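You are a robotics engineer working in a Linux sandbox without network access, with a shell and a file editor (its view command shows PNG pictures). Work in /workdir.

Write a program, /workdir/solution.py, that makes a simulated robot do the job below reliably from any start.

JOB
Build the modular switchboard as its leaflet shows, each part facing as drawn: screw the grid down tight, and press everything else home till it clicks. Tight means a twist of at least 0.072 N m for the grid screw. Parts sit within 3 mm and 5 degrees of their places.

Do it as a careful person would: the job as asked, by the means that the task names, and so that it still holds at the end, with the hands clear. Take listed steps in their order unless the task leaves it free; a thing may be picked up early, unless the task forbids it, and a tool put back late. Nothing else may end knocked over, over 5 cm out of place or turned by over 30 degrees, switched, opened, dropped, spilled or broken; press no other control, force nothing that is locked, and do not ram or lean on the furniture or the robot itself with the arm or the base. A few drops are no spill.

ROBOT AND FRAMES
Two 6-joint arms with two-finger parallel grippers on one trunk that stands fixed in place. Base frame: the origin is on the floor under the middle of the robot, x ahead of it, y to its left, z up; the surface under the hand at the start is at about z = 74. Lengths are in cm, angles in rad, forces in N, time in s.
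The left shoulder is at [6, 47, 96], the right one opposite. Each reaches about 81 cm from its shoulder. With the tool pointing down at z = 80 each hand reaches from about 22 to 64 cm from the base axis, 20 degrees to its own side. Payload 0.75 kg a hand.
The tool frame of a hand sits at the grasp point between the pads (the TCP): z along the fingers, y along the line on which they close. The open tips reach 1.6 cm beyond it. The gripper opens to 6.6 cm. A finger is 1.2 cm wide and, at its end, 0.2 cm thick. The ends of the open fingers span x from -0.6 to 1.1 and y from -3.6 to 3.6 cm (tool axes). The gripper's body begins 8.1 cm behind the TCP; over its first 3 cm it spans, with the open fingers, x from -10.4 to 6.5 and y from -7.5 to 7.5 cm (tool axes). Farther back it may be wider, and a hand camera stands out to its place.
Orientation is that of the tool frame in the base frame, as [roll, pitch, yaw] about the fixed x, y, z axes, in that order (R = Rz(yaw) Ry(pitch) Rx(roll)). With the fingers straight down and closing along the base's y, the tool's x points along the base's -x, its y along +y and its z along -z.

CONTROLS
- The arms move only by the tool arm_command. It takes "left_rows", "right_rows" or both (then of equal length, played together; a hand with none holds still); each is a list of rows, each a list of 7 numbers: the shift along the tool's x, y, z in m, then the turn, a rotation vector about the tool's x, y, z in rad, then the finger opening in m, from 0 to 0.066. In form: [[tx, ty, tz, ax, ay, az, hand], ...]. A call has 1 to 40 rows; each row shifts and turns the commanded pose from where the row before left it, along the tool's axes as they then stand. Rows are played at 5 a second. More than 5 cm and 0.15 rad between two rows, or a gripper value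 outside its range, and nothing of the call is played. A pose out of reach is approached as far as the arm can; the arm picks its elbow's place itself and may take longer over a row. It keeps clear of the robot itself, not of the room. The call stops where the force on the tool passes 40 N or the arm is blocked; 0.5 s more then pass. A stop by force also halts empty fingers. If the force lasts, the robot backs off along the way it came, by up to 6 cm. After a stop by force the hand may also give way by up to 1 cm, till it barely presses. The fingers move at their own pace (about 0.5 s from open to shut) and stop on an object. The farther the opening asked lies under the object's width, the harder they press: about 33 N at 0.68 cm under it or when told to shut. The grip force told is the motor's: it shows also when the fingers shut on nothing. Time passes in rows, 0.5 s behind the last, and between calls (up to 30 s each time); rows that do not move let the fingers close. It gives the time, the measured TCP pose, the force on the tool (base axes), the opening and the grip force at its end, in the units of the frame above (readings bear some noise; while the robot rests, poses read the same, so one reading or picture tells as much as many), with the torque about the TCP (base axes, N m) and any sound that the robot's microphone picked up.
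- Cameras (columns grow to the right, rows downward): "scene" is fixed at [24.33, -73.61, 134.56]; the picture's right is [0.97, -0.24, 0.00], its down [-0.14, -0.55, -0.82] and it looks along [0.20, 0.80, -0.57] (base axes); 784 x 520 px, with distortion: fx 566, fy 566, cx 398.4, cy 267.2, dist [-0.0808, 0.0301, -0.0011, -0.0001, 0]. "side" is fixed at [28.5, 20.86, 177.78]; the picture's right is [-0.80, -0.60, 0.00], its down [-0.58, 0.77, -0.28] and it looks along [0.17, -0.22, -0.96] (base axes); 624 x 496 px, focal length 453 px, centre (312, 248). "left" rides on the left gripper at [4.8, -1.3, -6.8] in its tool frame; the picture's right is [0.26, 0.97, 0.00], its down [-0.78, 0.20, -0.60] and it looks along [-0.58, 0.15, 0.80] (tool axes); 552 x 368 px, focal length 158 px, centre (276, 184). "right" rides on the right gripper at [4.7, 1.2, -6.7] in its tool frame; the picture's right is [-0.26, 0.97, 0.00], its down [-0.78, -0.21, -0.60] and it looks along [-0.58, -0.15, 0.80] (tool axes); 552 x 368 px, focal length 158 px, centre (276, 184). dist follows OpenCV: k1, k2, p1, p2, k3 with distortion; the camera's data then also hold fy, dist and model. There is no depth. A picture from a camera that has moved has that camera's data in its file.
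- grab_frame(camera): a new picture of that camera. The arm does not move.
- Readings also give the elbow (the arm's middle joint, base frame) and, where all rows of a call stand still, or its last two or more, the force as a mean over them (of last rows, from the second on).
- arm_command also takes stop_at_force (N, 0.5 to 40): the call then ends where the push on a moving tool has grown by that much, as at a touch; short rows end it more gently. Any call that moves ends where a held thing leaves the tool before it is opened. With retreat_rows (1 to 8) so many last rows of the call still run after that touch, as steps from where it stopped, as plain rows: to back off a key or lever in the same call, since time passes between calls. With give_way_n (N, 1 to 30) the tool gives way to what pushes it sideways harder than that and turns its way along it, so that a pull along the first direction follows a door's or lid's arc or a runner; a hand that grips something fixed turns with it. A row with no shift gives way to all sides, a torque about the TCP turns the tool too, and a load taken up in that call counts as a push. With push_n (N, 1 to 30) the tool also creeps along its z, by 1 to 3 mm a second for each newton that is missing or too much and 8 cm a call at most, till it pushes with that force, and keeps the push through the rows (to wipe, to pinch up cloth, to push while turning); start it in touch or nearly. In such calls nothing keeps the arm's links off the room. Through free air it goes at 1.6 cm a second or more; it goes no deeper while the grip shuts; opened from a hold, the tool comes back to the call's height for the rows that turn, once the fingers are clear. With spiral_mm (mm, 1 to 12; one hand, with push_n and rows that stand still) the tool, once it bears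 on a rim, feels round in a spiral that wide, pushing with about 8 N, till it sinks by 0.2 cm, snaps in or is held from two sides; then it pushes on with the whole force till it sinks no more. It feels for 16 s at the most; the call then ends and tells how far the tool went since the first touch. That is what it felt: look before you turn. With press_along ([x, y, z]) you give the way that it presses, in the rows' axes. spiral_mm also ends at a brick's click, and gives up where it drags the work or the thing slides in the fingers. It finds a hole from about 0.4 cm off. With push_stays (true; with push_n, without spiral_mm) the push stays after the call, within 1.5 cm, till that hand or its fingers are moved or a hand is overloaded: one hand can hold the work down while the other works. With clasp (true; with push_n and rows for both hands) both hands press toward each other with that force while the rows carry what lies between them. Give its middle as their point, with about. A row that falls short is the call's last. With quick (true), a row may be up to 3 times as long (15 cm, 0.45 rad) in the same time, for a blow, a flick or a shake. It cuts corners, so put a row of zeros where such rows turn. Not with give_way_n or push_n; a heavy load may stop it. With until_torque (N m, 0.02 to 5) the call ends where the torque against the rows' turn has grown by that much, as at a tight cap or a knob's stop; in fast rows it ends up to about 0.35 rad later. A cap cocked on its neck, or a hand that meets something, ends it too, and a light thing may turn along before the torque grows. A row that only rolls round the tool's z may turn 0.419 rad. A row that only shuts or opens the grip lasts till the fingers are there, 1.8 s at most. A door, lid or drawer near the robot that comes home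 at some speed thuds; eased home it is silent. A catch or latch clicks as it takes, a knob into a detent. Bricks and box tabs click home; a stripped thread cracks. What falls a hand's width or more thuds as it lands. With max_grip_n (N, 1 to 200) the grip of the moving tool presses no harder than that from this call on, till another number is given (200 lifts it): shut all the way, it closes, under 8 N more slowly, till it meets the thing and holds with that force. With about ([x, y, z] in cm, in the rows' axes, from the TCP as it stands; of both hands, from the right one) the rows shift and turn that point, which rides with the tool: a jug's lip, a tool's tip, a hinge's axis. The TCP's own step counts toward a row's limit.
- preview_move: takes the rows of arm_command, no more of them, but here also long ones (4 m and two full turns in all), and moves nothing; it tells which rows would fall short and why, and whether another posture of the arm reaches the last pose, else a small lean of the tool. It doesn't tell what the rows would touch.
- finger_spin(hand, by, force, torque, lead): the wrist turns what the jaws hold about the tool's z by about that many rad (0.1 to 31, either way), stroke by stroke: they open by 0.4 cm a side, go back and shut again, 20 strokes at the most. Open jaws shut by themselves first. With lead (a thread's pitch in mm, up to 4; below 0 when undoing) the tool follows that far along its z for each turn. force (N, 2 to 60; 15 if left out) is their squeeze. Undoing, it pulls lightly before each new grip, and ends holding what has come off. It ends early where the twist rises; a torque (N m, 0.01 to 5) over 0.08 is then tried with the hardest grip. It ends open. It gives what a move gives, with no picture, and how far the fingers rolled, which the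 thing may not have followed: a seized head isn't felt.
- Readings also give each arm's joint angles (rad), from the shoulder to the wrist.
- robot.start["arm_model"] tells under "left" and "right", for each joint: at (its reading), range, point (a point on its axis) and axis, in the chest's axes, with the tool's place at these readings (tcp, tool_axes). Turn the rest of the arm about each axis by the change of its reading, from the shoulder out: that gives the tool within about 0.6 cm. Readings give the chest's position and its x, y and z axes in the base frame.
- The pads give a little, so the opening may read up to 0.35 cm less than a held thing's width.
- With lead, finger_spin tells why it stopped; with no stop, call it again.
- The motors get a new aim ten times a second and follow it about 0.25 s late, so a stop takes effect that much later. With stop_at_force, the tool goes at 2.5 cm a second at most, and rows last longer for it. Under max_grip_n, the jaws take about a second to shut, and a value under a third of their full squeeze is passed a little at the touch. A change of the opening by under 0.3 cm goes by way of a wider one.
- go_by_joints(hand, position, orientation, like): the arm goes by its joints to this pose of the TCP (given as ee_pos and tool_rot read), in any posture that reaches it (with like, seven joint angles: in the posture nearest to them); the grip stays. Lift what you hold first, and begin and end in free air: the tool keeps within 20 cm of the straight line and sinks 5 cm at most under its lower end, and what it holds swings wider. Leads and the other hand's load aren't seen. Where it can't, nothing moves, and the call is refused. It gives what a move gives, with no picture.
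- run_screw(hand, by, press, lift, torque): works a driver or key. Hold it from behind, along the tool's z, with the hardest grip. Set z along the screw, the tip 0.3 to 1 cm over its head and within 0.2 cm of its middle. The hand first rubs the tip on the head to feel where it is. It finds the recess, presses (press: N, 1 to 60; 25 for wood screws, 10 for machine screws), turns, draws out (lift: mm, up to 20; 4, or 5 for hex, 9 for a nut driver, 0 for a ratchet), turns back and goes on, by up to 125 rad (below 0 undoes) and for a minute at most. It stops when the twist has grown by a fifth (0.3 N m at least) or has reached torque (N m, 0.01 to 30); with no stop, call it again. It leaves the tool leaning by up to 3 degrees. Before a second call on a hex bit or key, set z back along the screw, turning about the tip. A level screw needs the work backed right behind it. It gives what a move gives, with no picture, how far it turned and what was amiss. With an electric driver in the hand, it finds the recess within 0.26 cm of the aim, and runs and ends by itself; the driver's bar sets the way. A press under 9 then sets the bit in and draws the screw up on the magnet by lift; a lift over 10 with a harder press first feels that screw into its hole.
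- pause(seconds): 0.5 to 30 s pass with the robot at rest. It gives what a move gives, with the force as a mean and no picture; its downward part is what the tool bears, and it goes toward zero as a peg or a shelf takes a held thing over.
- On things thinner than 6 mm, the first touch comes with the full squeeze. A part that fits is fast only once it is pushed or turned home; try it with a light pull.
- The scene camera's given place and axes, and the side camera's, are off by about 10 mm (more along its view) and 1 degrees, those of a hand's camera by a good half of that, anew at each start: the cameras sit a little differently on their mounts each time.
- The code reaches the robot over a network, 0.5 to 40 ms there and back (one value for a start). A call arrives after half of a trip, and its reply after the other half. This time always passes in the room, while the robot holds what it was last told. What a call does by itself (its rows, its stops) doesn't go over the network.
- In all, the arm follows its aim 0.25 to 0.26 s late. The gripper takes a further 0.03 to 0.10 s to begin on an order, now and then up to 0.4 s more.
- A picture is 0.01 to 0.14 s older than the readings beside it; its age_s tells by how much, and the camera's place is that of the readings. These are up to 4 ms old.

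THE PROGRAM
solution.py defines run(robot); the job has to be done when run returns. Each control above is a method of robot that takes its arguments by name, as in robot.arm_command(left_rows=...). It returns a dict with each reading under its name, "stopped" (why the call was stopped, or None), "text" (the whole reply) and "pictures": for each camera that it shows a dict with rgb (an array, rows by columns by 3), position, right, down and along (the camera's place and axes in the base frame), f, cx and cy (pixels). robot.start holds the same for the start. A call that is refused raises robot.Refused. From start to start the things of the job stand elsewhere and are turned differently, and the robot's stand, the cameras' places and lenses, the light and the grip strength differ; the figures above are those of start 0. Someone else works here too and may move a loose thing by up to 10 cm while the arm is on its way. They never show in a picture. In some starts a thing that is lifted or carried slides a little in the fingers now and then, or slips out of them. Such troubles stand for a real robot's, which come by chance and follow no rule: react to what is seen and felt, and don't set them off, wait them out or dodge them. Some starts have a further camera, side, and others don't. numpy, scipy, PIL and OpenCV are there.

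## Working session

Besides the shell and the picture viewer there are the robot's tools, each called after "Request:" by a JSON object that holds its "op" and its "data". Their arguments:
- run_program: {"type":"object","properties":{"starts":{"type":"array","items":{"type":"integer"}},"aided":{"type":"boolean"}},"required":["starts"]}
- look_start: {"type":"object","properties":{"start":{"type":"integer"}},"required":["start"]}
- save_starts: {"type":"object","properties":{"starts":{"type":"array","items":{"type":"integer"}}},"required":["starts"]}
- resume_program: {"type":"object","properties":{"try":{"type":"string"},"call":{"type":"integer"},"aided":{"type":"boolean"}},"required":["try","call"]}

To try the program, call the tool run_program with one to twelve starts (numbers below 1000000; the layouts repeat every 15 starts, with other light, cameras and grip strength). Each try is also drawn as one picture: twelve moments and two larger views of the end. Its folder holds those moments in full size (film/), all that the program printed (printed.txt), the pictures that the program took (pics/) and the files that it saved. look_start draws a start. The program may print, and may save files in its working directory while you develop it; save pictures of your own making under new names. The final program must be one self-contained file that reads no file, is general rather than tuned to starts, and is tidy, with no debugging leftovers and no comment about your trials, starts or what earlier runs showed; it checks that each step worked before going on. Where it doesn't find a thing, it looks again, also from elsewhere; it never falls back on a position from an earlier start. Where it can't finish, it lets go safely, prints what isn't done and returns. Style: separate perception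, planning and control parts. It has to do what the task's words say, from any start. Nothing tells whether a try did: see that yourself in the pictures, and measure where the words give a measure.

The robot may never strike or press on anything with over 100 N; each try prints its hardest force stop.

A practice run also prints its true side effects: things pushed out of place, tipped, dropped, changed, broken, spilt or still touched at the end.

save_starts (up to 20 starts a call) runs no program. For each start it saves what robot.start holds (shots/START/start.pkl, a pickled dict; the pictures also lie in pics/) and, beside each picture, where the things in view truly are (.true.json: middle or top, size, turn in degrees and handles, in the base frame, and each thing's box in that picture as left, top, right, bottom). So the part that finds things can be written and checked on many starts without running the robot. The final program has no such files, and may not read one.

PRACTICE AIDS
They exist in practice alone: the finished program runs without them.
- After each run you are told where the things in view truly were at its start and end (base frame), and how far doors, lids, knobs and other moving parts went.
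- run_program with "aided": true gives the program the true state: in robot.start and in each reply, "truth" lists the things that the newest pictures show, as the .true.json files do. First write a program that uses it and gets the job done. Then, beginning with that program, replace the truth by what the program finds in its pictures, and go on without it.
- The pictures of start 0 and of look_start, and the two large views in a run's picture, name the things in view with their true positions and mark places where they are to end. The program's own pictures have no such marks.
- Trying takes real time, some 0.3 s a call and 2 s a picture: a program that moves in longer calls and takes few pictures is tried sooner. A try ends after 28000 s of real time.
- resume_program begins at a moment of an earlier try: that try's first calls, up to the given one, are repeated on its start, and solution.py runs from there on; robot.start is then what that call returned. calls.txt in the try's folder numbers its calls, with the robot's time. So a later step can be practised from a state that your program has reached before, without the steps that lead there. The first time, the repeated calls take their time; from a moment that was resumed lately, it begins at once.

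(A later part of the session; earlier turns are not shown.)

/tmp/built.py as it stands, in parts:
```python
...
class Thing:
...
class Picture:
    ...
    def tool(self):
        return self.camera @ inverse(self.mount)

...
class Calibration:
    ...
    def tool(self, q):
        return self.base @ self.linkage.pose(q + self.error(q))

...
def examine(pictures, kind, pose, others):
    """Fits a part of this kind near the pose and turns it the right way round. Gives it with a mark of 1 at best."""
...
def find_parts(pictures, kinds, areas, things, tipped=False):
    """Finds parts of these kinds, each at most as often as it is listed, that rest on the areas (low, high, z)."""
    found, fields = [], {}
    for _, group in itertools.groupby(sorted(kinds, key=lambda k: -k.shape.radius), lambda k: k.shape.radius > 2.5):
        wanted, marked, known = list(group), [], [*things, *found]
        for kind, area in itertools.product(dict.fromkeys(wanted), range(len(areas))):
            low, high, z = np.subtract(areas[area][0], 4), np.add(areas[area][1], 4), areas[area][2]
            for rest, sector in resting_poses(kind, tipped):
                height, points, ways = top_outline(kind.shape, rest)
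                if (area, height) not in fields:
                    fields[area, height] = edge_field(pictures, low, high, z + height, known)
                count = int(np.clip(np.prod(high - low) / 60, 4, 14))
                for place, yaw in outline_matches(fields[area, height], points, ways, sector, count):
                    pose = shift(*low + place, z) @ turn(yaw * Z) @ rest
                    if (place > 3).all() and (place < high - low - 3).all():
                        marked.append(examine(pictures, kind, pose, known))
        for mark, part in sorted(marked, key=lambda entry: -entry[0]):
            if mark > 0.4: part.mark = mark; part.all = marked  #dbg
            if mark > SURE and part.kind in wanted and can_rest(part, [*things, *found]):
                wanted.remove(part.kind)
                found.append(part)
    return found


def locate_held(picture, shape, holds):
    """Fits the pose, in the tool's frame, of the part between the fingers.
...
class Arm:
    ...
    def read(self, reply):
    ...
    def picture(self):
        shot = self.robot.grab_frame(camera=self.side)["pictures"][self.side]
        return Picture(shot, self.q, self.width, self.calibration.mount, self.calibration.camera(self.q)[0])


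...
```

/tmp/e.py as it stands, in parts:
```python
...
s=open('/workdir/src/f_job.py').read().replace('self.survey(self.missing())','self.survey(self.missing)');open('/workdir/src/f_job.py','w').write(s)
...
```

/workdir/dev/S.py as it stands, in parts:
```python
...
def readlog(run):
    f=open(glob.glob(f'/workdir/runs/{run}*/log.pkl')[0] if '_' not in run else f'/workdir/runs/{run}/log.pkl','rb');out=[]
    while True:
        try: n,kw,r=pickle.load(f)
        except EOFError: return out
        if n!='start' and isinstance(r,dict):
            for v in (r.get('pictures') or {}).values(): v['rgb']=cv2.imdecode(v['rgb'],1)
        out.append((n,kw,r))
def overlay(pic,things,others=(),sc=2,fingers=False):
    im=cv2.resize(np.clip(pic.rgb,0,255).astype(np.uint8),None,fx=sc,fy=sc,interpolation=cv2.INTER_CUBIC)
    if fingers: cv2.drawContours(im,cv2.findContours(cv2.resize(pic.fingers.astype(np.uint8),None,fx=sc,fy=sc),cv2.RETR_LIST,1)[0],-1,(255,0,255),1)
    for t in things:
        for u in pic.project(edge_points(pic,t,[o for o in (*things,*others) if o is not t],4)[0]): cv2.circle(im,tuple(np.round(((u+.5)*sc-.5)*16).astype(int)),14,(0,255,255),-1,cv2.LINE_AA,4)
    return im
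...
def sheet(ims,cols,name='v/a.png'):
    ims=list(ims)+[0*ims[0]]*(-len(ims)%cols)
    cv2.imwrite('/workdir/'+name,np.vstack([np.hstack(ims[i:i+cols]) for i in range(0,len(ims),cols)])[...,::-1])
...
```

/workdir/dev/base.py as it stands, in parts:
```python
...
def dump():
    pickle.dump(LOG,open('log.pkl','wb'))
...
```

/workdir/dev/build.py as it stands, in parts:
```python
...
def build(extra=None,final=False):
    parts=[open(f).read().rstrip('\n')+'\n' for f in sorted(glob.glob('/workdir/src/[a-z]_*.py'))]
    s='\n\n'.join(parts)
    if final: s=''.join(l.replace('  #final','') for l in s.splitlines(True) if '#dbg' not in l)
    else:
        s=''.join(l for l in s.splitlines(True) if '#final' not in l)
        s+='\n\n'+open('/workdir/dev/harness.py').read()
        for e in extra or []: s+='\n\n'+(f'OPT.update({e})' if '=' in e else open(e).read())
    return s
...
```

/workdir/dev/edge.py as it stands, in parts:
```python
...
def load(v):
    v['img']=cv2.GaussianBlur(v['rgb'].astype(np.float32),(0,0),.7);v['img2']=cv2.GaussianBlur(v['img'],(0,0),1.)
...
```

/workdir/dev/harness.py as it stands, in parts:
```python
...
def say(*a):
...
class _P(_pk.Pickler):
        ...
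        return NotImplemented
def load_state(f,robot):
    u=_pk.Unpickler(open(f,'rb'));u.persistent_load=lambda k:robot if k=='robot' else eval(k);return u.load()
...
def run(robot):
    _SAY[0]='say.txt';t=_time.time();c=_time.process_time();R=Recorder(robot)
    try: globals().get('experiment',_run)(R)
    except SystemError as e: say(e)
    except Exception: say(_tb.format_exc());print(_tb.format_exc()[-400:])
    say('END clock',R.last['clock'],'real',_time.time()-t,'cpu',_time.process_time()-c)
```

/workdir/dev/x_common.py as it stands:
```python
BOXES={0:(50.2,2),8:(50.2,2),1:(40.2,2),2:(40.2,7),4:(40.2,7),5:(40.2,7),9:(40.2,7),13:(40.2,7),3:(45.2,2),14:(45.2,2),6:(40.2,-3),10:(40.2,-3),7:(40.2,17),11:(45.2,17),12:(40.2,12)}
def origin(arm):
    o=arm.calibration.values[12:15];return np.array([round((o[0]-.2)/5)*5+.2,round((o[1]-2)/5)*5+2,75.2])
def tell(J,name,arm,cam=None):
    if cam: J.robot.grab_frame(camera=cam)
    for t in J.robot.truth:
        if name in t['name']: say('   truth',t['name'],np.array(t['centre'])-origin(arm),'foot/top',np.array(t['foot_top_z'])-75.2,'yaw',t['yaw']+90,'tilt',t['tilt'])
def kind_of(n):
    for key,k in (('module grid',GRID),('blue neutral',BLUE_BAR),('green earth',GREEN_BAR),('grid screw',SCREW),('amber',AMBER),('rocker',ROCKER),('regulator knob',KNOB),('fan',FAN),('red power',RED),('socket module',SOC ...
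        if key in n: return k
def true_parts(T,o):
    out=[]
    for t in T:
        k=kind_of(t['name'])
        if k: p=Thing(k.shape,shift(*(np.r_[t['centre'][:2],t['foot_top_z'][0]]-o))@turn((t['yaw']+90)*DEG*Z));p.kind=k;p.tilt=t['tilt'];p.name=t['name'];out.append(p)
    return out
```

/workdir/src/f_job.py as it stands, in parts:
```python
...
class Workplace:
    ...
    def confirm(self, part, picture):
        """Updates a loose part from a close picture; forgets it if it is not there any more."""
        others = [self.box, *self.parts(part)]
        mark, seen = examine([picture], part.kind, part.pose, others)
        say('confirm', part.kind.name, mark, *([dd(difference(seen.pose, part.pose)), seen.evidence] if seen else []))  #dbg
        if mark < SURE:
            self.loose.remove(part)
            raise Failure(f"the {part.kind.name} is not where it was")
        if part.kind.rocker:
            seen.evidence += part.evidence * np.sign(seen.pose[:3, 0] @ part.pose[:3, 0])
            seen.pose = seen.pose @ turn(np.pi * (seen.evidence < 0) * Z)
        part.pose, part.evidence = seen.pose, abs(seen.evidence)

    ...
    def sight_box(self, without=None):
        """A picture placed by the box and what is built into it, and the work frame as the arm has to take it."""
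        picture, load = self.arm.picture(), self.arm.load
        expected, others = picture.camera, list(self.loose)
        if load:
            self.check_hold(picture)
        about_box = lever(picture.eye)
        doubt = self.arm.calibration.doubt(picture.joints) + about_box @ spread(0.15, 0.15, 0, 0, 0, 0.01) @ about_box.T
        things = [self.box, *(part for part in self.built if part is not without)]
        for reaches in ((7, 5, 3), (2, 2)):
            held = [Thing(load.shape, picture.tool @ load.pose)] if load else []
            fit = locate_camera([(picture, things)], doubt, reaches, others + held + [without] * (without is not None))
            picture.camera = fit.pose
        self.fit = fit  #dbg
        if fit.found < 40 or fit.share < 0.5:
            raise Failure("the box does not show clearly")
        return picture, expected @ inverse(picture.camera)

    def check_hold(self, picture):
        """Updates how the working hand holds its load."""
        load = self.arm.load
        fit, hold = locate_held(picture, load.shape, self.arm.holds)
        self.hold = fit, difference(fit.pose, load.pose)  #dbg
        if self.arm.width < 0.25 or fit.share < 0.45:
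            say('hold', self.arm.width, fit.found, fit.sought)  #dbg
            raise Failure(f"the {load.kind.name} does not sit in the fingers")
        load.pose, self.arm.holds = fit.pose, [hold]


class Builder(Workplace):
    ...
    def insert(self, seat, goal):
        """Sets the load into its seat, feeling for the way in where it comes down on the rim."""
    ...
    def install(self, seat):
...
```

Request:
{"op": "run_program", "data": {"starts": [2,7,10,3,8,4,11,12], "aided": true}}

```text
start 2: the program did not end by itself; ended at 838 s after 652 calls; force stops 0; side effects: cover plate is still touched; picture: runs/037_start2/film.png
truly, at the start (base frame, cm): grey module grid middle [36.2, 34.0, 77.6], turned -90.0 degrees; blue neutral bar middle [49.0, -8.7, 75.9], turned -26.0 degrees; green earth bar middle [57.2, -13.5, 75.9], turned -90.0 degrees; grid screw middle [55.9, -4.9, 76.1], turned -17.0 degrees; grid screw middle [51.7, -27.5, 76.1], turned 11.0 degrees; amber indicator module middle [29.7, -4.2, 76.9], turned 1.0 degrees; white rocker switch middle [46.8, -15.8, 76.9], turned 17.0 degrees; white rocker switch middle [38.6, -23.8, 76.9], turned -100.0 degrees; white rocker switch middle [30.1, -30.6, 76.9], turned -177.0 degrees; fan regulator middle [39.5, -15.4, 77.4], turned 30.0 degrees; red power switch middle [32.5, -22.4, 76.9], turned -90.0 degrees; socket module middle [31.2, -16.7, 76.9], turned -55.0 degrees; cream blank module middle [35.8, -31.4, 76.9], turned -138.0 degrees; white rocker switch middle [38.8, -8.3, 76.9], turned 104.0 degrees; grey bell push middle [28.5, 17.0, 76.9], turned 129.0 degrees; white cover plate middle [51.8, 34.0, 77.7], turned -90.0 degrees
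truly, at the end (base frame, cm): grey module grid middle [40.2, 6.9, 79.5], turned -90.0 degrees; blue neutral bar middle [49.0, -8.7, 75.9], turned -26.0 degrees; green earth bar middle [57.2, -13.5, 75.9], turned -90.0 degrees; grid screw middle [55.9, -4.9, 76.1], turned -17.0 degrees; grid screw middle [51.7, -27.5, 76.1], turned 11.0 degrees; amber indicator module middle [43.6, 12.5, 79.4], turned -90.0 degrees; white rocker switch middle [36.9, 3.5, 79.4], turned -90.0 degrees; white rocker switch middle [43.6, 8.0, 79.4], turned -90.0 degrees; white rocker switch middle [43.6, 5.8, 79.4], turned -90.0 degrees; fan regulator middle [43.6, 2.4, 79.9], turned -90.0 degrees; red power switch middle [36.9, 12.5, 79.4], turned -90.0 degrees; socket module middle [36.9, 9.2, 79.4], turned -90.0 degrees; cream blank module middle [36.9, 5.8, 79.3], turned -90.0 degrees; white rocker switch middle [43.6, 10.3, 79.4], turned -89.0 degrees; grey bell push middle [36.9, 1.3, 79.4], turned -90.0 degrees; white cover plate middle [40.3, 6.8, 81.7], turned -90.0 degrees

start 7: the program did not end by itself; ended at 229 s after 151 calls; force stops 0; side effects: grid is still touched; picture: runs/037_start7/film.png
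truly, at the start (base frame, cm): grey module grid middle [36.2, 44.0, 77.6], turned -90.0 degrees; blue neutral bar middle [52.2, -3.5, 75.9], turned -90.0 degrees; green earth bar middle [57.2, -3.5, 75.9], turned -90.0 degrees; grid screw middle [53.5, -14.5, 76.1], turned 102.0 degrees; amber indicator module middle [40.0, -6.2, 76.9], turned -90.0 degrees; white rocker switch middle [29.1, 9.1, 76.9], turned -1.0 degrees; white rocker switch middle [28.5, -0.3, 76.9], turned -65.0 degrees; white rocker switch middle [29.0, -20.9, 76.9], turned -31.0 degrees; fan regulator middle [56.6, -21.2, 77.4], turned -115.0 degrees; red power switch middle [29.4, -13.9, 76.9], turned -75.0 degrees; socket module middle [48.2, -10.5, 76.9], turned -90.0 degrees; cream blank module middle [47.5, -3.3, 76.9], turned -140.0 degrees; white rocker switch middle [36.0, -18.0, 76.9], turned -172.0 degrees; grey bell push middle [50.2, -19.1, 76.9], turned -16.0 degrees; white cover plate middle [51.8, 44.0, 77.7], turned -90.0 degrees; black regulator knob middle [42.5, -19.4, 75.9], turned -97.0 degrees
truly, at the end (base frame, cm): grey module grid middle [40.1, 17.0, 81.3], turned -90.0 degrees; blue neutral bar middle [52.2, -3.5, 75.9], turned -90.0 degrees; green earth bar middle [57.2, -3.5, 75.9], turned -90.0 degrees; grid screw middle [53.5, -14.5, 76.1], turned 102.0 degrees; amber indicator module middle [40.0, -6.2, 76.9], turned -90.0 degrees; white rocker switch middle [29.1, 9.1, 76.9], turned -1.0 degrees; white rocker switch middle [28.5, -0.3, 76.9], turned -65.0 degrees; white rocker switch middle [29.0, -20.9, 76.9], turned -31.0 degrees; fan regulator middle [56.6, -21.2, 77.4], turned -115.0 degrees; red power switch middle [29.4, -13.9, 76.9], turned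 -75.0 degrees; socket module middle [48.2, -10.5, 76.9], turned -90.0 degrees; cream blank module middle [47.5, -3.3, 76.9], turned -140.0 degrees; white rocker switch middle [36.0, -18.0, 76.9], turned -172.0 degrees; grey bell push middle [50.2, -19.1, 76.9], turned -16.0 degrees; white cover plate middle [51.8, 44.0, 77.7], turned -90.0 degrees; black regulator knob middle [42.5, -19.4, 75.9], turned -97.0 degrees

start 10: the program did not end by itself; ended at 212 s after 151 calls; force stops 0; side effects: grid is still touched; picture: runs/037_start10/film.png
truly, at the start (base frame, cm): grey module grid middle [36.2, 24.0, 77.6], turned -90.0 degrees; blue neutral bar middle [52.2, -23.5, 75.9], turned -90.0 degrees; green earth bar middle [57.2, -23.5, 75.9], turned -90.0 degrees; amber indicator module middle [37.9, -25.2, 76.9], turned 108.0 degrees; white rocker switch middle [32.8, -25.9, 76.9], turned 4.0 degrees; white rocker switch middle [40.0, -32.4, 76.9], turned -90.0 degrees; white rocker switch middle [42.5, -19.3, 76.9], turned 107.0 degrees; fan regulator middle [50.3, -39.0, 77.4], turned -120.0 degrees; red power switch middle [29.6, -19.6, 76.9], turned -55.0 degrees; socket module middle [46.9, -25.9, 76.9], turned 57.0 degrees; cream blank module middle [40.1, -36.3, 76.9], turned -90.0 degrees; white rocker switch middle [49.3, -33.4, 76.9], turned 92.0 degrees; grey bell push middle [28.3, -12.6, 76.9], turned -91.0 degrees; white cover plate middle [51.8, 24.0, 77.7], turned -90.0 degrees; black regulator knob middle [53.6, -17.0, 75.9], turned 178.0 degrees; wooden wall box middle [40.2, -3.0, 77.7], turned -90.0 degrees
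truly, at the end (base frame, cm): grey module grid middle [40.2, -3.0, 81.3], turned -90.0 degrees; blue neutral bar middle [52.2, -23.5, 75.9], turned -90.0 degrees; green earth bar middle [57.2, -23.5, 75.9], turned -90.0 degrees; grid screw middle [29.6, -24.7, 76.1], turned -138.0 degrees; amber indicator module middle [37.9, -25.2, 76.9], turned 108.0 degrees; white rocker switch middle [32.8, -25.9, 76.9], turned 4.0 degrees; white rocker switch middle [40.0, -32.4, 76.9], turned -90.0 degrees; white rocker switch middle [42.5, -19.3, 76.9], turned 107.0 degrees; fan regulator middle [50.3, -39.0, 77.4], turned -120.0 degrees; red power switch middle [29.6, -19.6, 76.9], turned -55.0 degrees; socket module middle [46.9, -25.9, 76.9], turned 57.0 degrees; cream blank module middle [40.1, -36.3, 76.9], turned -90.0 degrees; white rocker switch middle [49.3, -33.4, 76.9], turned 92.0 degrees; grey bell push middle [28.3, -12.6, 76.9], turned -91.0 degrees; white cover plate middle [51.8, 24.0, 77.7], turned -90.0 degrees; black regulator knob middle [53.6, -17.0, 75.9], turned 178.0 degrees

start 3: the program did not end by itself; ended at 224 s after 151 calls; force stops 0; side effects: grid is still touched; picture: runs/037_start3/film.png
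truly, at the start (base frame, cm): grey module grid middle [41.2, 29.0, 77.6], turned -90.0 degrees; blue neutral bar middle [33.5, 0.5, 75.9], turned -97.0 degrees; green earth bar middle [62.2, -18.5, 75.9], turned -90.0 degrees; grid screw middle [44.7, -27.7, 76.1], turned 43.0 degrees; grid screw middle [61.9, -38.3, 76.1], turned -48.0 degrees; amber indicator module middle [34.9, -19.5, 76.9], turned -159.0 degrees; white rocker switch middle [57.5, -11.7, 76.9], turned -68.0 degrees; white rocker switch middle [57.2, -18.7, 76.9], turned -156.0 degrees; white rocker switch middle [37.5, -33.6, 76.9], turned -90.0 degrees; fan regulator middle [54.1, -32.8, 77.4], turned -177.0 degrees; red power switch middle [39.8, -15.9, 76.9], turned -7.0 degrees; socket module middle [53.2, -25.5, 76.9], turned -90.0 degrees; cream blank module middle [46.1, -37.3, 76.9], turned 116.0 degrees; white rocker switch middle [47.9, -14.8, 76.9], turned -163.0 degrees; grey bell push middle [35.4, -26.6, 76.9], turned -112.0 degrees; white cover plate middle [56.8, 29.0, 77.7], turned -90.0 degrees
truly, at the end (base frame, cm): grey module grid middle [45.0, 1.9, 81.2], turned -90.0 degrees; blue neutral bar middle [33.5, 0.5, 75.9], turned -97.0 degrees; green earth bar middle [62.2, -18.5, 75.9], turned -90.0 degrees; grid screw middle [44.7, -27.7, 76.1], turned 43.0 degrees; amber indicator module middle [34.9, -19.5, 76.9], turned -159.0 degrees; white rocker switch middle [57.5, -11.7, 76.9], turned -68.0 degrees; white rocker switch middle [57.2, -18.7, 76.9], turned -156.0 degrees; white rocker switch middle [37.5, -33.6, 76.9], turned -90.0 degrees; fan regulator middle [54.1, -32.8, 77.4], turned -177.0 degrees; red power switch middle [39.8, -15.9, 76.9], turned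 -7.0 degrees; socket module middle [53.2, -25.5, 76.9], turned -90.0 degrees; cream blank module middle [46.1, -37.3, 76.9], turned 116.0 degrees; white rocker switch middle [47.9, -14.8, 76.9], turned -163.0 degrees; grey bell push middle [35.4, -26.6, 76.9], turned -112.0 degrees; white cover plate middle [56.8, 29.0, 77.7], turned -90.0 degrees; black regulator knob middle [60.7, -34.5, 75.9], turned 90.0 degrees

start 8: the program did not end by itself; ended at 216 s after 151 calls; force stops 0; side effects: grid is still touched; picture: runs/037_start8/film.png
truly, at the start (base frame, cm): grey module grid middle [46.2, 29.0, 77.6], turned -90.0 degrees; blue neutral bar middle [59.2, -14.2, 75.9], turned -170.0 degrees; green earth bar middle [61.2, -18.6, 75.9], turned -173.0 degrees; grid screw middle [65.4, -12.8, 76.1], turned 28.0 degrees; grid screw middle [68.4, -27.6, 76.1], turned 89.0 degrees; amber indicator module middle [50.0, -21.2, 76.9], turned -90.0 degrees; white rocker switch middle [41.5, -13.9, 76.9], turned -10.0 degrees; white rocker switch middle [50.0, -27.4, 76.9], turned -90.0 degrees; white rocker switch middle [40.5, -35.1, 76.9], turned 0.0 degrees; fan regulator middle [56.5, -33.8, 77.4], turned -70.0 degrees; red power switch middle [39.0, -27.1, 76.9], turned 143.0 degrees; socket module middle [59.7, -25.3, 76.9], turned -131.0 degrees; cream blank module middle [47.0, -33.6, 76.9], turned -158.0 degrees; white rocker switch middle [47.5, -13.8, 76.9], turned 128.0 degrees; grey bell push middle [36.7, -9.2, 75.7], turned 7.0 degrees; white cover plate middle [61.8, 29.0, 77.7], turned -90.0 degrees
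truly, at the end (base frame, cm): grey module grid middle [50.1, 2.0, 81.1], turned -90.0 degrees; blue neutral bar middle [59.2, -14.2, 75.9], turned -170.0 degrees; green earth bar middle [61.2, -18.6, 75.9], turned -173.0 degrees; grid screw middle [65.4, -12.8, 76.1], turned 28.0 degrees; grid screw middle [68.4, -27.6, 76.1], turned 89.0 degrees; amber indicator module middle [50.0, -21.2, 76.9], turned -90.0 degrees; white rocker switch middle [41.5, -13.9, 76.9], turned -10.0 degrees; white rocker switch middle [50.0, -27.4, 76.9], turned -90.0 degrees; white rocker switch middle [40.5, -35.1, 76.9], turned 0.0 degrees; fan regulator middle [56.5, -33.8, 77.4], turned -70.0 degrees; red power switch middle [39.0, -27.1, 76.9], turned 142.0 degrees; socket module middle [59.7, -25.3, 76.9], turned -131.0 degrees; cream blank module middle [47.0, -33.6, 76.9], turned -158.0 degrees; white rocker switch middle [47.5, -13.8, 76.9], turned 128.0 degrees; grey bell push middle [36.7, -9.2, 75.7], turned 7.0 degrees; white cover plate middle [61.8, 29.0, 77.7], turned -90.0 degrees

start 4: the program did not end by itself; ended at 226 s after 151 calls; force stops 0; side effects: grid is still touched; picture: runs/037_start4/film.png
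truly, at the start (base frame, cm): grey module grid middle [36.2, 34.0, 77.6], turned -90.0 degrees; blue neutral bar middle [54.1, -9.3, 75.9], turned 136.0 degrees; green earth bar middle [58.6, -23.3, 75.9], turned -91.0 degrees; grid screw middle [58.1, -32.1, 76.1], turned 111.0 degrees; grid screw middle [52.5, -17.4, 76.1], turned -160.0 degrees; amber indicator module middle [42.1, -14.2, 76.9], turned 93.0 degrees; white rocker switch middle [32.5, -10.0, 76.9], turned -90.0 degrees; white rocker switch middle [40.0, -22.4, 76.9], turned -90.0 degrees; white rocker switch middle [29.9, -27.6, 76.9], turned -125.0 degrees; fan regulator middle [48.2, -28.0, 77.4], turned -90.0 degrees; red power switch middle [32.5, -22.4, 76.9], turned -90.0 degrees; socket module middle [48.2, -20.5, 76.9], turned -90.0 degrees; cream blank module middle [41.5, -26.6, 76.9], turned -74.0 degrees; white rocker switch middle [40.0, -10.0, 76.9], turned -90.0 degrees; grey bell push middle [32.5, -16.2, 76.9], turned -90.0 degrees; white cover plate middle [51.8, 34.0, 77.7], turned -90.0 degrees
truly, at the end (base frame, cm): grey module grid middle [40.1, 7.1, 81.1], turned -90.0 degrees; blue neutral bar middle [54.1, -9.3, 75.9], turned 136.0 degrees; green earth bar middle [58.6, -23.3, 75.9], turned -91.0 degrees; grid screw middle [52.5, -17.4, 76.1], turned -160.0 degrees; amber indicator module middle [42.1, -14.2, 76.9], turned 93.0 degrees; white rocker switch middle [32.5, -10.0, 76.9], turned -90.0 degrees; white rocker switch middle [40.0, -22.4, 76.9], turned -90.0 degrees; white rocker switch middle [29.9, -27.6, 76.9], turned -125.0 degrees; fan regulator middle [48.2, -28.0, 77.4], turned -90.0 degrees; red power switch middle [32.5, -22.4, 76.9], turned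 -90.0 degrees; socket module middle [48.2, -20.5, 76.9], turned -90.0 degrees; cream blank module middle [41.5, -26.6, 76.9], turned -74.0 degrees; white rocker switch middle [40.0, -10.0, 76.9], turned -90.0 degrees; grey bell push middle [32.5, -16.2, 76.9], turned -90.0 degrees; white cover plate middle [51.8, 34.0, 77.7], turned -90.0 degrees; black regulator knob middle [54.3, -30.7, 75.9], turned 110.0 degrees

start 11: the program ran to its end; ended at 638 s after 462 calls; force stops 0; side effects: grid screw is still touched; picture: runs/037_start11/film.png
truly, at the start (base frame, cm): grey module grid middle [41.2, 44.0, 77.6], turned -90.0 degrees; blue neutral bar middle [57.2, -3.5, 75.9], turned -90.0 degrees; green earth bar middle [62.2, -3.5, 75.9], turned -90.0 degrees; amber indicator module middle [51.1, -4.9, 76.9], turned 86.0 degrees; white rocker switch middle [37.5, 0.0, 76.9], turned -90.0 degrees; white rocker switch middle [40.9, -17.4, 76.9], turned -97.0 degrees; white rocker switch middle [60.9, -20.9, 76.9], turned 100.0 degrees; fan regulator middle [53.2, -18.0, 77.4], turned -90.0 degrees; red power switch middle [33.4, 8.7, 76.9], turned 144.0 degrees; socket module middle [53.2, -10.5, 76.9], turned -90.0 degrees; cream blank module middle [57.3, 3.3, 76.9], turned 59.0 degrees; white rocker switch middle [44.6, -5.3, 76.9], turned 119.0 degrees; grey bell push middle [35.1, -19.5, 76.9], turned 165.0 degrees; white cover plate middle [56.8, 44.0, 77.7], turned -90.0 degrees; black regulator knob middle [50.5, 0.0, 75.9], turned -152.0 degrees; staircase test panel middle [46.7, -65.5, 77.7], turned -90.0 degrees
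truly, at the end (base frame, cm): grey module grid middle [45.1, 17.2, 79.5], turned -90.0 degrees; blue neutral bar middle [48.1, 17.1, 76.5], turned -90.0 degrees; green earth bar middle [42.1, 17.1, 76.5], turned -90.0 degrees; grid screw middle [45.1, 8.1, 79.3], turned 160.0 degrees; grid screw middle [31.4, 0.6, 74.9], turned 15.0 degrees; amber indicator module middle [51.1, -4.9, 76.9], turned 86.0 degrees; white rocker switch middle [34.6, 25.5, 76.9], turned 0.0 degrees; white rocker switch middle [40.9, -17.4, 76.9], turned -97.0 degrees; white rocker switch middle [60.9, -20.9, 76.9], turned 100.0 degrees; fan regulator middle [53.2, -18.0, 77.4], turned -90.0 degrees; red power switch middle [33.4, 8.7, 76.9], turned 144.0 degrees; socket module middle [43.6, -11.9, 76.9], turned -90.0 degrees; cream blank module middle [57.3, 3.3, 76.9], turned 59.0 degrees; white rocker switch middle [44.6, -5.3, 76.9], turned 119.0 degrees; grey bell push middle [35.1, -19.5, 76.9], turned 165.0 degrees; white cover plate middle [56.8, 44.0, 77.7], turned -90.0 degrees
~~~~~~~~~~~^^^^^^
  File "solution.py", line 1903, in install
    self.fasten(seat)
    ~~~~~~~~~~~^^^^^^
  File "solution.py", line 1881, in fasten
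    self.tighten(seat)
    ~~~~~~~~~~~~^^^^^^
  File "solution.py", line 1859, in tighten
    twists += [np.sum(readings) / 8] * resists
              ~~~~~~~~~~~~~~~~~~~~~~~^~~~~~~~~
TypeError: can't multiply sequence by non-int of type 'numpy.bool'

start 12: the program ran to its end; ended at 367 s after 244 calls; force stops 0; side effects: none; picture: runs/037_start12/film.png
truly, at the start (base frame, cm): grey module grid middle [36.2, 39.0, 77.6], turned -90.0 degrees; blue neutral bar middle [52.2, -8.5, 75.9], turned -90.0 degrees; green earth bar middle [57.2, -8.5, 75.9], turned -90.0 degrees; grid screw middle [38.6, -28.3, 76.1], turned 46.0 degrees; amber indicator module middle [39.2, -22.6, 76.9], turned 93.0 degrees; white rocker switch middle [26.4, 5.7, 75.7], turned -9.0 degrees; white rocker switch middle [40.0, -17.4, 76.9], turned -90.0 degrees; white rocker switch middle [30.9, -22.8, 76.9], turned -63.0 degrees; fan regulator middle [48.5, -19.7, 77.4], turned -122.0 degrees; red power switch middle [32.5, -17.4, 76.9], turned -90.0 degrees; socket module middle [32.0, -10.4, 76.9], turned 53.0 degrees; cream blank module middle [28.6, -3.5, 76.9], turned 44.0 degrees; white rocker switch middle [40.2, -9.4, 76.9], turned -89.0 degrees; grey bell push middle [43.7, -5.0, 76.9], turned 71.0 degrees; white cover plate middle [51.8, 39.0, 77.7], turned -90.0 degrees; black regulator knob middle [55.7, -24.5, 75.9], turned 90.0 degrees
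truly, at the end (base frame, cm): grey module grid middle [36.2, 39.0, 77.6], turned -90.0 degrees; blue neutral bar middle [43.2, 12.0, 76.5], turned -90.0 degrees; green earth bar middle [37.2, 12.0, 76.5], turned -90.0 degrees; grid screw middle [47.1, -9.9, 76.1], turned 86.0 degrees; amber indicator module middle [39.2, -22.6, 76.9], turned 93.0 degrees; white rocker switch middle [26.4, 5.7, 75.7], turned -9.0 degrees; white rocker switch middle [40.0, -17.4, 76.9], turned -90.0 degrees; white rocker switch middle [30.9, -22.8, 76.9], turned -63.0 degrees; fan regulator middle [51.4, -18.8, 77.4], turned -122.0 degrees; red power switch middle [32.5, -17.4, 76.9], turned -90.0 degrees; socket module middle [32.0, -10.4, 76.9], turned 53.0 degrees; cream blank module middle [28.6, -3.5, 76.9], turned 44.0 degrees; white rocker switch middle [40.2, -9.4, 76.9], turned -89.0 degrees; grey bell push middle [43.7, -5.0, 76.9], turned 71.0 degrees; white cover plate middle [51.8, 39.0, 77.7], turned -90.0 degrees; black regulator knob middle [55.7, -24.5, 75.9], turned 90.0 degrees
```

```bash
cd /workdir; cat > dev/sum.sh <<'EOF'
r=${1:-$(ls /workdir/runs | tail -1 | cut -c1-3)}
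for d in /workdir/runs/${r}_*; do echo "== $(basename $d) $(grep SEAT $d/say.txt | awk '{printf "%s@%d ",$3,$NF}')"; grep -E "${2:-FAILURE|END|Error|heard: [^s]|left the|REFUSED|blocked}" $d/say.txt | cut -c1-${3:-170}; done
EOF
sh dev/sum.sh
```

```text
== 037_start10 2@174 
[151] FAILURE the box does not show clearly
== 037_start11 0@174 1@257 2@410 3@445 
[254] FAILURE the green earth bar is not where it was
[325] FAILURE the grid screw is not where it was
[462] Traceback (most recent call last): File "solution.py", line 1990, in run try: globals().get('experiment',_run)(R) ~~~~~~~~~~~~~~~~~~~~~~~~~~~~~~~~^^^ File "solution
[462] END clock 638.5 real 812.71 cpu 62.23
== 037_start12 0@187 1@299 2@345 
[147] ! w 0.0 stopped in row 9 (right hand): the held thing left the tool
[147] FAILURE the arm was stopped on its way
[235] FAILURE the module grid lies otherwise than it seemed
[238] FAILURE the module grid lies otherwise than it seemed
[244] LAST FAILURE the module grid lies otherwise than it seemed
[244] END clock 366.8 real 451.84 cpu 45.89
== 037_start2 2@179 5@232 6@304 7@351 8@416 9@476 10@512 11@558 12@595 13@663 14@704 15@739 
[652] FAILURE the cover plate does not go into its seat
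== 037_start3 2@185 
[151] FAILURE the box does not show clearly
== 037_start4 2@188 
[151] FAILURE the box does not show clearly
== 037_start7 2@190 
[151] FAILURE the box does not show clearly
== 037_start8 2@177 
[151] FAILURE the box does not show clearly
```

```bash
cd /workdir; free -g | head -2; for n in 7 3 8; do tail -n 5 runs/037_start$n/say.txt | cut -c1-200; done; echo; grep -v " look " runs/037_start12/say.txt | sed -n '/SEAT 0/,+16p;/SEAT 2/,$p' | cut -c1-200; echo; grep -v " look " runs/037_start2/say.txt | sed -n '/SEAT 15/,$p' | cut -c1-200
```

```text
               total        used        free      shared  buff/cache   available
Mem:               3           0           3           0           0           3
[140] confirm module grid 0.93 <2 -6 -2|-0.3 0.1 -0.1> 0.0
[143] confirm module grid 0.87 <-4 0 1|-0.0 -0.1 -0.0> 0.0
[145] at <-0 5 -1|0.1 0.2 0.1> [3.7 -1. -3.6]
[148] held 211 227 <-8 -2 -1|0.1 0.1 0.1> w 2.61
[151] FAILURE the box does not show clearly
[140] confirm module grid 1.1 <1 5 -7|-0.4 0.4 -0.2> 0.0
[143] confirm module grid 1.03 <1 -1 -1|-0.1 -0.1 -0.0> 0.0
[145] at <3 4 -8|0.3 0.1 0.3> [-3.6 1.9 1.5]
[148] held 214 231 <-3 2 -1|-0.1 -0.2 0.4> w 2.63
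[151] FAILURE the box does not show clearly
[140] confirm module grid 1.16 <3 -1 5|-0.1 -0.1 0.0> 0.0
[143] confirm module grid 1.09 <-1 2 5|-0.0 0.0 -0.0> 0.0
[145] at <-4 -2 0|0.1 0.1 0.1> [-1.8 0.6 1. ]
[148] held 184 209 <4 -1 2|-0.1 0.1 -0.1> w 2.62
[151] FAILURE the box does not show clearly

[135] SEAT 0 blue neutral bar call 134 t 187.9
[135] PLAN blue neutral bar [12.1 -20.5 -0.01] y0.1 t0.2 right 9.87 [-6.1 -15.5 0. ] y60.0 t0.0 tool [12.1 -22.48 1.95] y90.2 t6.0 [-4.39 -16.49 1.96] y150.0 t6.0
[138] confirm blue neutral bar 0.98 <-10 -6 0|0.0 -0.0 -0.3> 0.0
[141] confirm blue neutral bar 0.88 <-3 -1 2|0.2 0.0 0.1> 0.0
[143] at <-10 5 -11|0.1 0.2 0.2> [9.6 6.9 -1.9]
[146] held 84 101 <-3 -4 -6|-0.1 -0.1 0.5> w 1.7
[147] ! w 0.0 stopped in row 9 (right hand): the held thing left the tool
[147] FAILURE the arm was stopped on its way
[154] found blue neutral bar [12.53 -24.39 0.01] y16.7 t0.1 1.04 0.0
[154] PLAN blue neutral bar [12.53 -24.39 0.01] y16.7 t0.1 right 8.89 [-6.1 -15.5 0. ] y60.0 t0.0 tool [13.26 -26.83 1.94] y-73.3 t0.1 [-3.9 -16.77 1.93] y-30.0 t0.0
[158] confirm blue neutral bar 0.92 <-13 -7 -2|0.0 -0.0 -0.4> 0.0
[161] confirm blue neutral bar 0.71 <-1 1 -1|-0.1 -0.2 0.2> 0.0
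[163] at <17 49 68|0.7 -0.7 0.1> [6. 5.6 8.2]
[166] held 116 142 <0 0 7|-0.5 -0.9 0.4> w 1.7
[173] set down <7 0 7|-0.0 -0.1 -0.2> [-3. -6.7 3.5]
[175] PLAN blue neutral bar [-6.1 -15.5 0. ] y60.0 t0.0 left 2.21 True tool [-4.11 -16.65 1.98] y-30.0 t12.0 [3. -2.3 2.74] y-90.0 t12.0
[180] confirm blue neutral bar 1.11 <17 15 0|0.0 -0.1 -0.4> 0.0
[230] SEAT 2 module grid call 229 t 345.2
[230] PLAN module grid [-4.01 27.05 2.31] y0.0 t0.3 left 0.0 True tool [-4.01 28.51 3.55] y90.0 t0.3 [0. 1.46 5.33] y90.0 t0.0
[235] confirm module grid 1.09 <3 -5 3|0.3 0.5 -179.9> 0.0
[235] FAILURE the module grid lies otherwise than it seemed
[235] PLAN module grid [-3.98 27. 2.34] y-179.9 t0.1 left 0.0 True tool [-3.98 26.21 3.57] y90.1 t0.1 [-0. 0.79 5.33] y-90.0 t0.0
[238] confirm module grid 1.12 <1 -1 4|-0.0 0.5 -180.0> 0.0
[238] FAILURE the module grid lies otherwise than it seemed
[238] PLAN module grid [-3.96 26.99 2.38] y0.1 t0.2 left 0.0 True tool [-3.97 28.45 3.61] y90.1 t0.2 [0. 1.46 5.33] y90.0 t0.0
[241] confirm module grid 1.08 <-3 3 -1|-0.1 0.0 -0.1> 0.0
[244] confirm module grid 1.08 <3 -1 -1|0.0 0.4 -179.9> 0.0
[244] LAST FAILURE the module grid lies otherwise than it seemed
[244] too many failures
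[244] END clock 366.8 real 451.84 cpu 45.89

[582] SEAT 15 cover plate call 581 t 739.8
[582] PLAN cover plate [11.6 27.03 2.24] y-0.0 t0.2 left 5.05 True tool [11.6 27.36 4.17] y90.0 t0.2 [-0.05 0.42 7.48] y90.0 t0.0
[585] confirm cover plate 1.09 <4 -5 6|-0.0 0.2 0.0> 0.0
[588] confirm cover plate 1.07 <-1 0 -1|0.0 0.0 -0.0> 0.0
[590] at <-6 -1 -2|0.2 0.1 0.1> [-4.4 1.1 0.8]
[593] held 148 148 <-3 -2 -1|0.2 0.2 0.1> w 1.94
[596] align 1.9 0.33 <16 21 -21|0.1 -0.3 0.7> box 172 221 [-0.18 -0.09 5.13] y-0.7 t0.3 hold 146 148 <-1 -1 -0|-0.1 0.0 0.0>
[598] align 1.9 0.54 <-45 -5 10|-0.1 -0.2 -0.5> box 222 257 [0.21 -0.06 4.99] y-0.4 t0.5 hold 146 148 <0 0 0|0.0 -0.0 0.0>
[600] align 1.9 0.17 <13 -4 -2|0.1 0.8 0.2> box 171 239 [0.02 0.01 4.94] y-0.4 t0.1 hold 145 148 <-0 -0 -0|-0.0 0.0 -0.0>
[602] align 1.32 0.23 <19 8 24|0.3 0.2 -0.2> box 156 217 [-0.12 -0.03 5.12] y0.0 t0.1 hold 145 148 <0 0 0|0.0 -0.0 -0.0>
[604] align 1.32 0.19 <18 -3 23|-0.0 0.1 -0.0> box 166 216 [-0.32 0.01 5.02] y0.2 t0.1 hold 146 148 <-0 0 0|-0.0 0.0 -0.0>
[606] align 1.32 0.53 <-48 9 -20|0.1 0.1 0.3> box 217 226 [0.18 -0.07 5.09] y-0.2 t0.3 hold 146 148 <-0 0 0|0.0 0.0 -0.0>
[608] align 1.32 0.22 <17 -1 13|0.2 -0.5 0.3> box 148 201 [-0.01 -0.04 4.95] y-0.6 t0.2 hold 146 148 <0 -0 -0|-0.0 -0.0 0.0>
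[613] lower 0.45 <4 2 101|-0.2 -0.3 0.1> [0.2 0.1 14.6]
[614] ! w 1.94 the left tool went since the first touch: [0.27, -0.17, -0.28] stopped in row 3 (left hand): it sank and bears again, or is held from two sides
[614] spiral <31 -18 76|0.1 -0.1 0.3> [-3.1 2.5 0.3]
[617] align 1.32 0.25 <10 -20 -22|-0.2 0.2 0.3> box 179 197 [0.24 -0.06 5.03] y-0.3 t0.1 hold 145 147 <0 1 -1|-0.0 0.5 -0.2>
[622] align 1.32 0.22 <22 -2 -6|-0.2 0.2 -0.0> box 164 217 [-0.04 -0.02 5.08] y-0.2 t0.2 hold 145 146 <0 -0 0|-0.0 -0.0 0.0>
[624] align 1.32 0.13 <12 2 -11|0.2 0.2 -0.0> box 162 205 [-0.15 -0.03 5.07] y-0.0 t0.1 hold 146 146 <-0 0 0|-0.0 0.0 0.0>
[627] align 1.32 0.19 <18 -3 11|-0.0 -0.2 -0.1> box 144 191 [-0.29 -0.03 5.01] y0.0 t0.2 hold 146 146 <-0 0 -0|-0.0 -0.0 -0.0>
[629] lower 0.45 <-3 3 96|-0.1 0.0 0.2> [-4.1 5.9 10. ]
[630] spiral <-2 17 93|0.1 -0.1 -0.3> [-5.7 6.7 4.6]
[633] align 1.32 0.52 <-41 2 6|0.2 -0.2 0.6> box 220 239 [0.06 0.11 4.99] y-0.6 t0.4 hold 145 146 <0 0 -4|-0.1 -0.0 -0.1>
[637] align 1.32 0.14 <9 -1 4|-0.1 0.6 0.3> box 169 236 [-0.05 0.11 5.01] y-0.8 t0.0 hold 144 146 <-0 -0 -0|0.0 -0.0 0.0>
[642] align 1.32 0.13 <-5 -8 7|0.0 -0.8 -0.3> box 241 260 [0.08 0.12 4.99] y-0.6 t0.6 hold 144 146 <0 -0 -0|0.0 -0.0 0.0>
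[647] align 1.32 0.19 <6 12 -4|-0.0 0.9 0.4> box 204 249 [0.02 0.11 5. ] y-0.7 t0.3 hold 144 146 <-0 0 0|0.0 -0.0 0.0>
[649] lower 0.45 <5 -8 76|-0.2 -0.1 -0.1> [0.6 -1.9 5.6]
[650] spiral <3 -32 74|0.2 -0.1 0.6> [3.8 -1.7 8.9]
[652] FAILURE the cover plate does not go into its seat
```

```bash
cd /workdir && cat >> dev/S.py <<'EOF'
import copy,io
class Done(Exception): pass
class Replayer(Recorder):
    class Refused(Exception): pass
    def __init__(s,LG,i): s.LG,s.i=LG,i;s.start=LG[0][2];s.truth=None;s.moved=0;s.last=LG[i][2]
    def __getattr__(s,name):
        def call(**kw):
            s.i+=1
            if s.i>=len(s.LG) or s.LG[s.i][0]!=name: raise Done(s.i)
            r=s.LG[s.i][2]
            if isinstance(r,str): raise s.Refused(r)
            if r.get('truth'): s.truth=r['truth']
            return r
        return call
def seat_calls(run):
    return {int(l.split()[2]):int(l[1:l.index(']')]) for l in open(f'/workdir/runs/{run}/say.txt') if ' SEAT ' in l}
def snaps(run,tag=None,calls=None):
    """(call, tag, builder, picture, extra) as dumped by snap() in a run"""
    LG=readlog(run);f=open(f'/workdir/runs/{run}/snaps.pkl','rb')
    while True:
        try: i,t,blob=pickle.load(f)
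        except EOFError: return
        if (tag and t!=tag) or (calls is not None and i not in calls): continue
        R=Replayer(LG,i-1);u=pickle.Unpickler(io.BytesIO(blob));u.persistent_load=lambda k:R if k=='robot' else None if k=='none' else eval(k);J,x=u.load()
        p=J.arm.picture();p.raw=LG[i][2]['pictures'][J.arm.side]['rgb'];p.truth=R.truth;p.origin=origin(J.arm);R.i-=1
        yield i,t,J,p,x
EOF
python3 - <<'EOF'
s=open('/workdir/dev/harness.py').read()
s=s.replace("def load_state(","""class _Q(_P):
    def persistent_id(s,o):
        if isinstance(o,(Fit,Picture)) or any(o is x for x in s.drop): return 'none'
        return _P.persistent_id(s,o)
def snap(tag,J,x=None):
    if not _SAY[0] and 'snapfile' not in OPT: return
    import io;b=io.BytesIO();q=_Q(b);q.drop=[a.calibration.views for a in J.arms]+[a.reply for a in J.arms];q.dump((J,x))
    with open(OPT.get('snapfile','snaps.pkl'),'ab') as f: _pk.dump((J.arms[0].robot.__dict__.get('i',len(_LOG)),tag,b.getvalue()),f)
def load_state(""")
s=s.replace("'cpu',_time.process_time()-c)","'cpu',_time.process_time()-c,'MB',__import__('resource').getrusage(0).ru_maxrss//1000)")
open('/workdir/dev/harness.py','w').write(s)
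import sys;sys.path.insert(0,'/workdir')
from dev.ed import sub
sub('f','''        expected, others = picture.camera, list(self.loose)
''','''        expected, others = picture.camera, list(self.loose)
        snap('box', self, without)  #dbg
''')
sub('f','''        mark, seen = examine([picture], part.kind, part.pose, others)
''','''        snap('confirm', self, part)  #dbg
        mark, seen = examine([picture], part.kind, part.pose, others)
''')
sub('f','''        fit, hold = locate_held(''','''        snap('hold', self)  #dbg
        fit, hold = locate_held(''')
sub('c','if mark > 0.4: part.mark = mark; part.all = marked  #dbg','if mark > 0.4: part.mark = mark  #dbg')
EOF
cat > dev/mksnaps.py <<'EOF'
from dev.S import *
import dev.S as S,os
S._SAY[0]=''
for run in sys.argv[1:]:
    LG=readlog(run);sc=seat_calls(run);k=min(sc);R=Replayer(LG,sc[k]);J=load_state(f'/workdir/runs/{run}/state{k}.pkl',R)
    for p in J.loose: p.__dict__.pop('all',0)
    OPT['snapfile']=f'/workdir/runs/{run}/snaps.pkl'
    if os.path.exists(OPT['snapfile']): os.remove(OPT['snapfile'])
    def no(*a): raise Done('set down')
    S.plan_set_down=no
    try:
        for k in sc: J.install(J.seats[k])
    except (Done,TypeError) as e: print(run,R.i,len(LG),e)
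EOF
python3 -m dev.mksnaps 037_start{2,7,10,3} & python3 -m dev.mksnaps 037_start{8,4,11,12}; wait
cat > dev/t16.py <<'EOF'
from dev.S import *
ims=[]
for run,c in [a.split(':') for a in sys.argv[1:]]:
    for i,t,J,p,x in snaps(run,'box',[int(c)]):
        try: q,_=J.sight_box(x)
        except Failure: q=p
        print(run,i,J.fit.found,J.fit.sought);L=J.arm.load
        ims.append(overlay(q,[J.box,*J.built],[Thing(L.shape,q.tool@L.pose)] if L else [],1.4))
sheet(ims,2)
EOF
python3 -m dev.t16 037_start7:151 037_start3:151 037_start2:604 037_start2:606
```

```text
037_start2 652 653 set down
037_start7 151 152 set down
037_start10 151 152 set down
037_start3 151 152 set down
037_start8 151 152 set down
037_start4 151 152 set down
037_start11 462 463 can't multiply sequence by non-int of type 'numpy.bool'
037_start12 245 245 245
037_start7 151 21 23
037_start3 151 18 18
037_start2 604 166 216
037_start2 606 217 226
```

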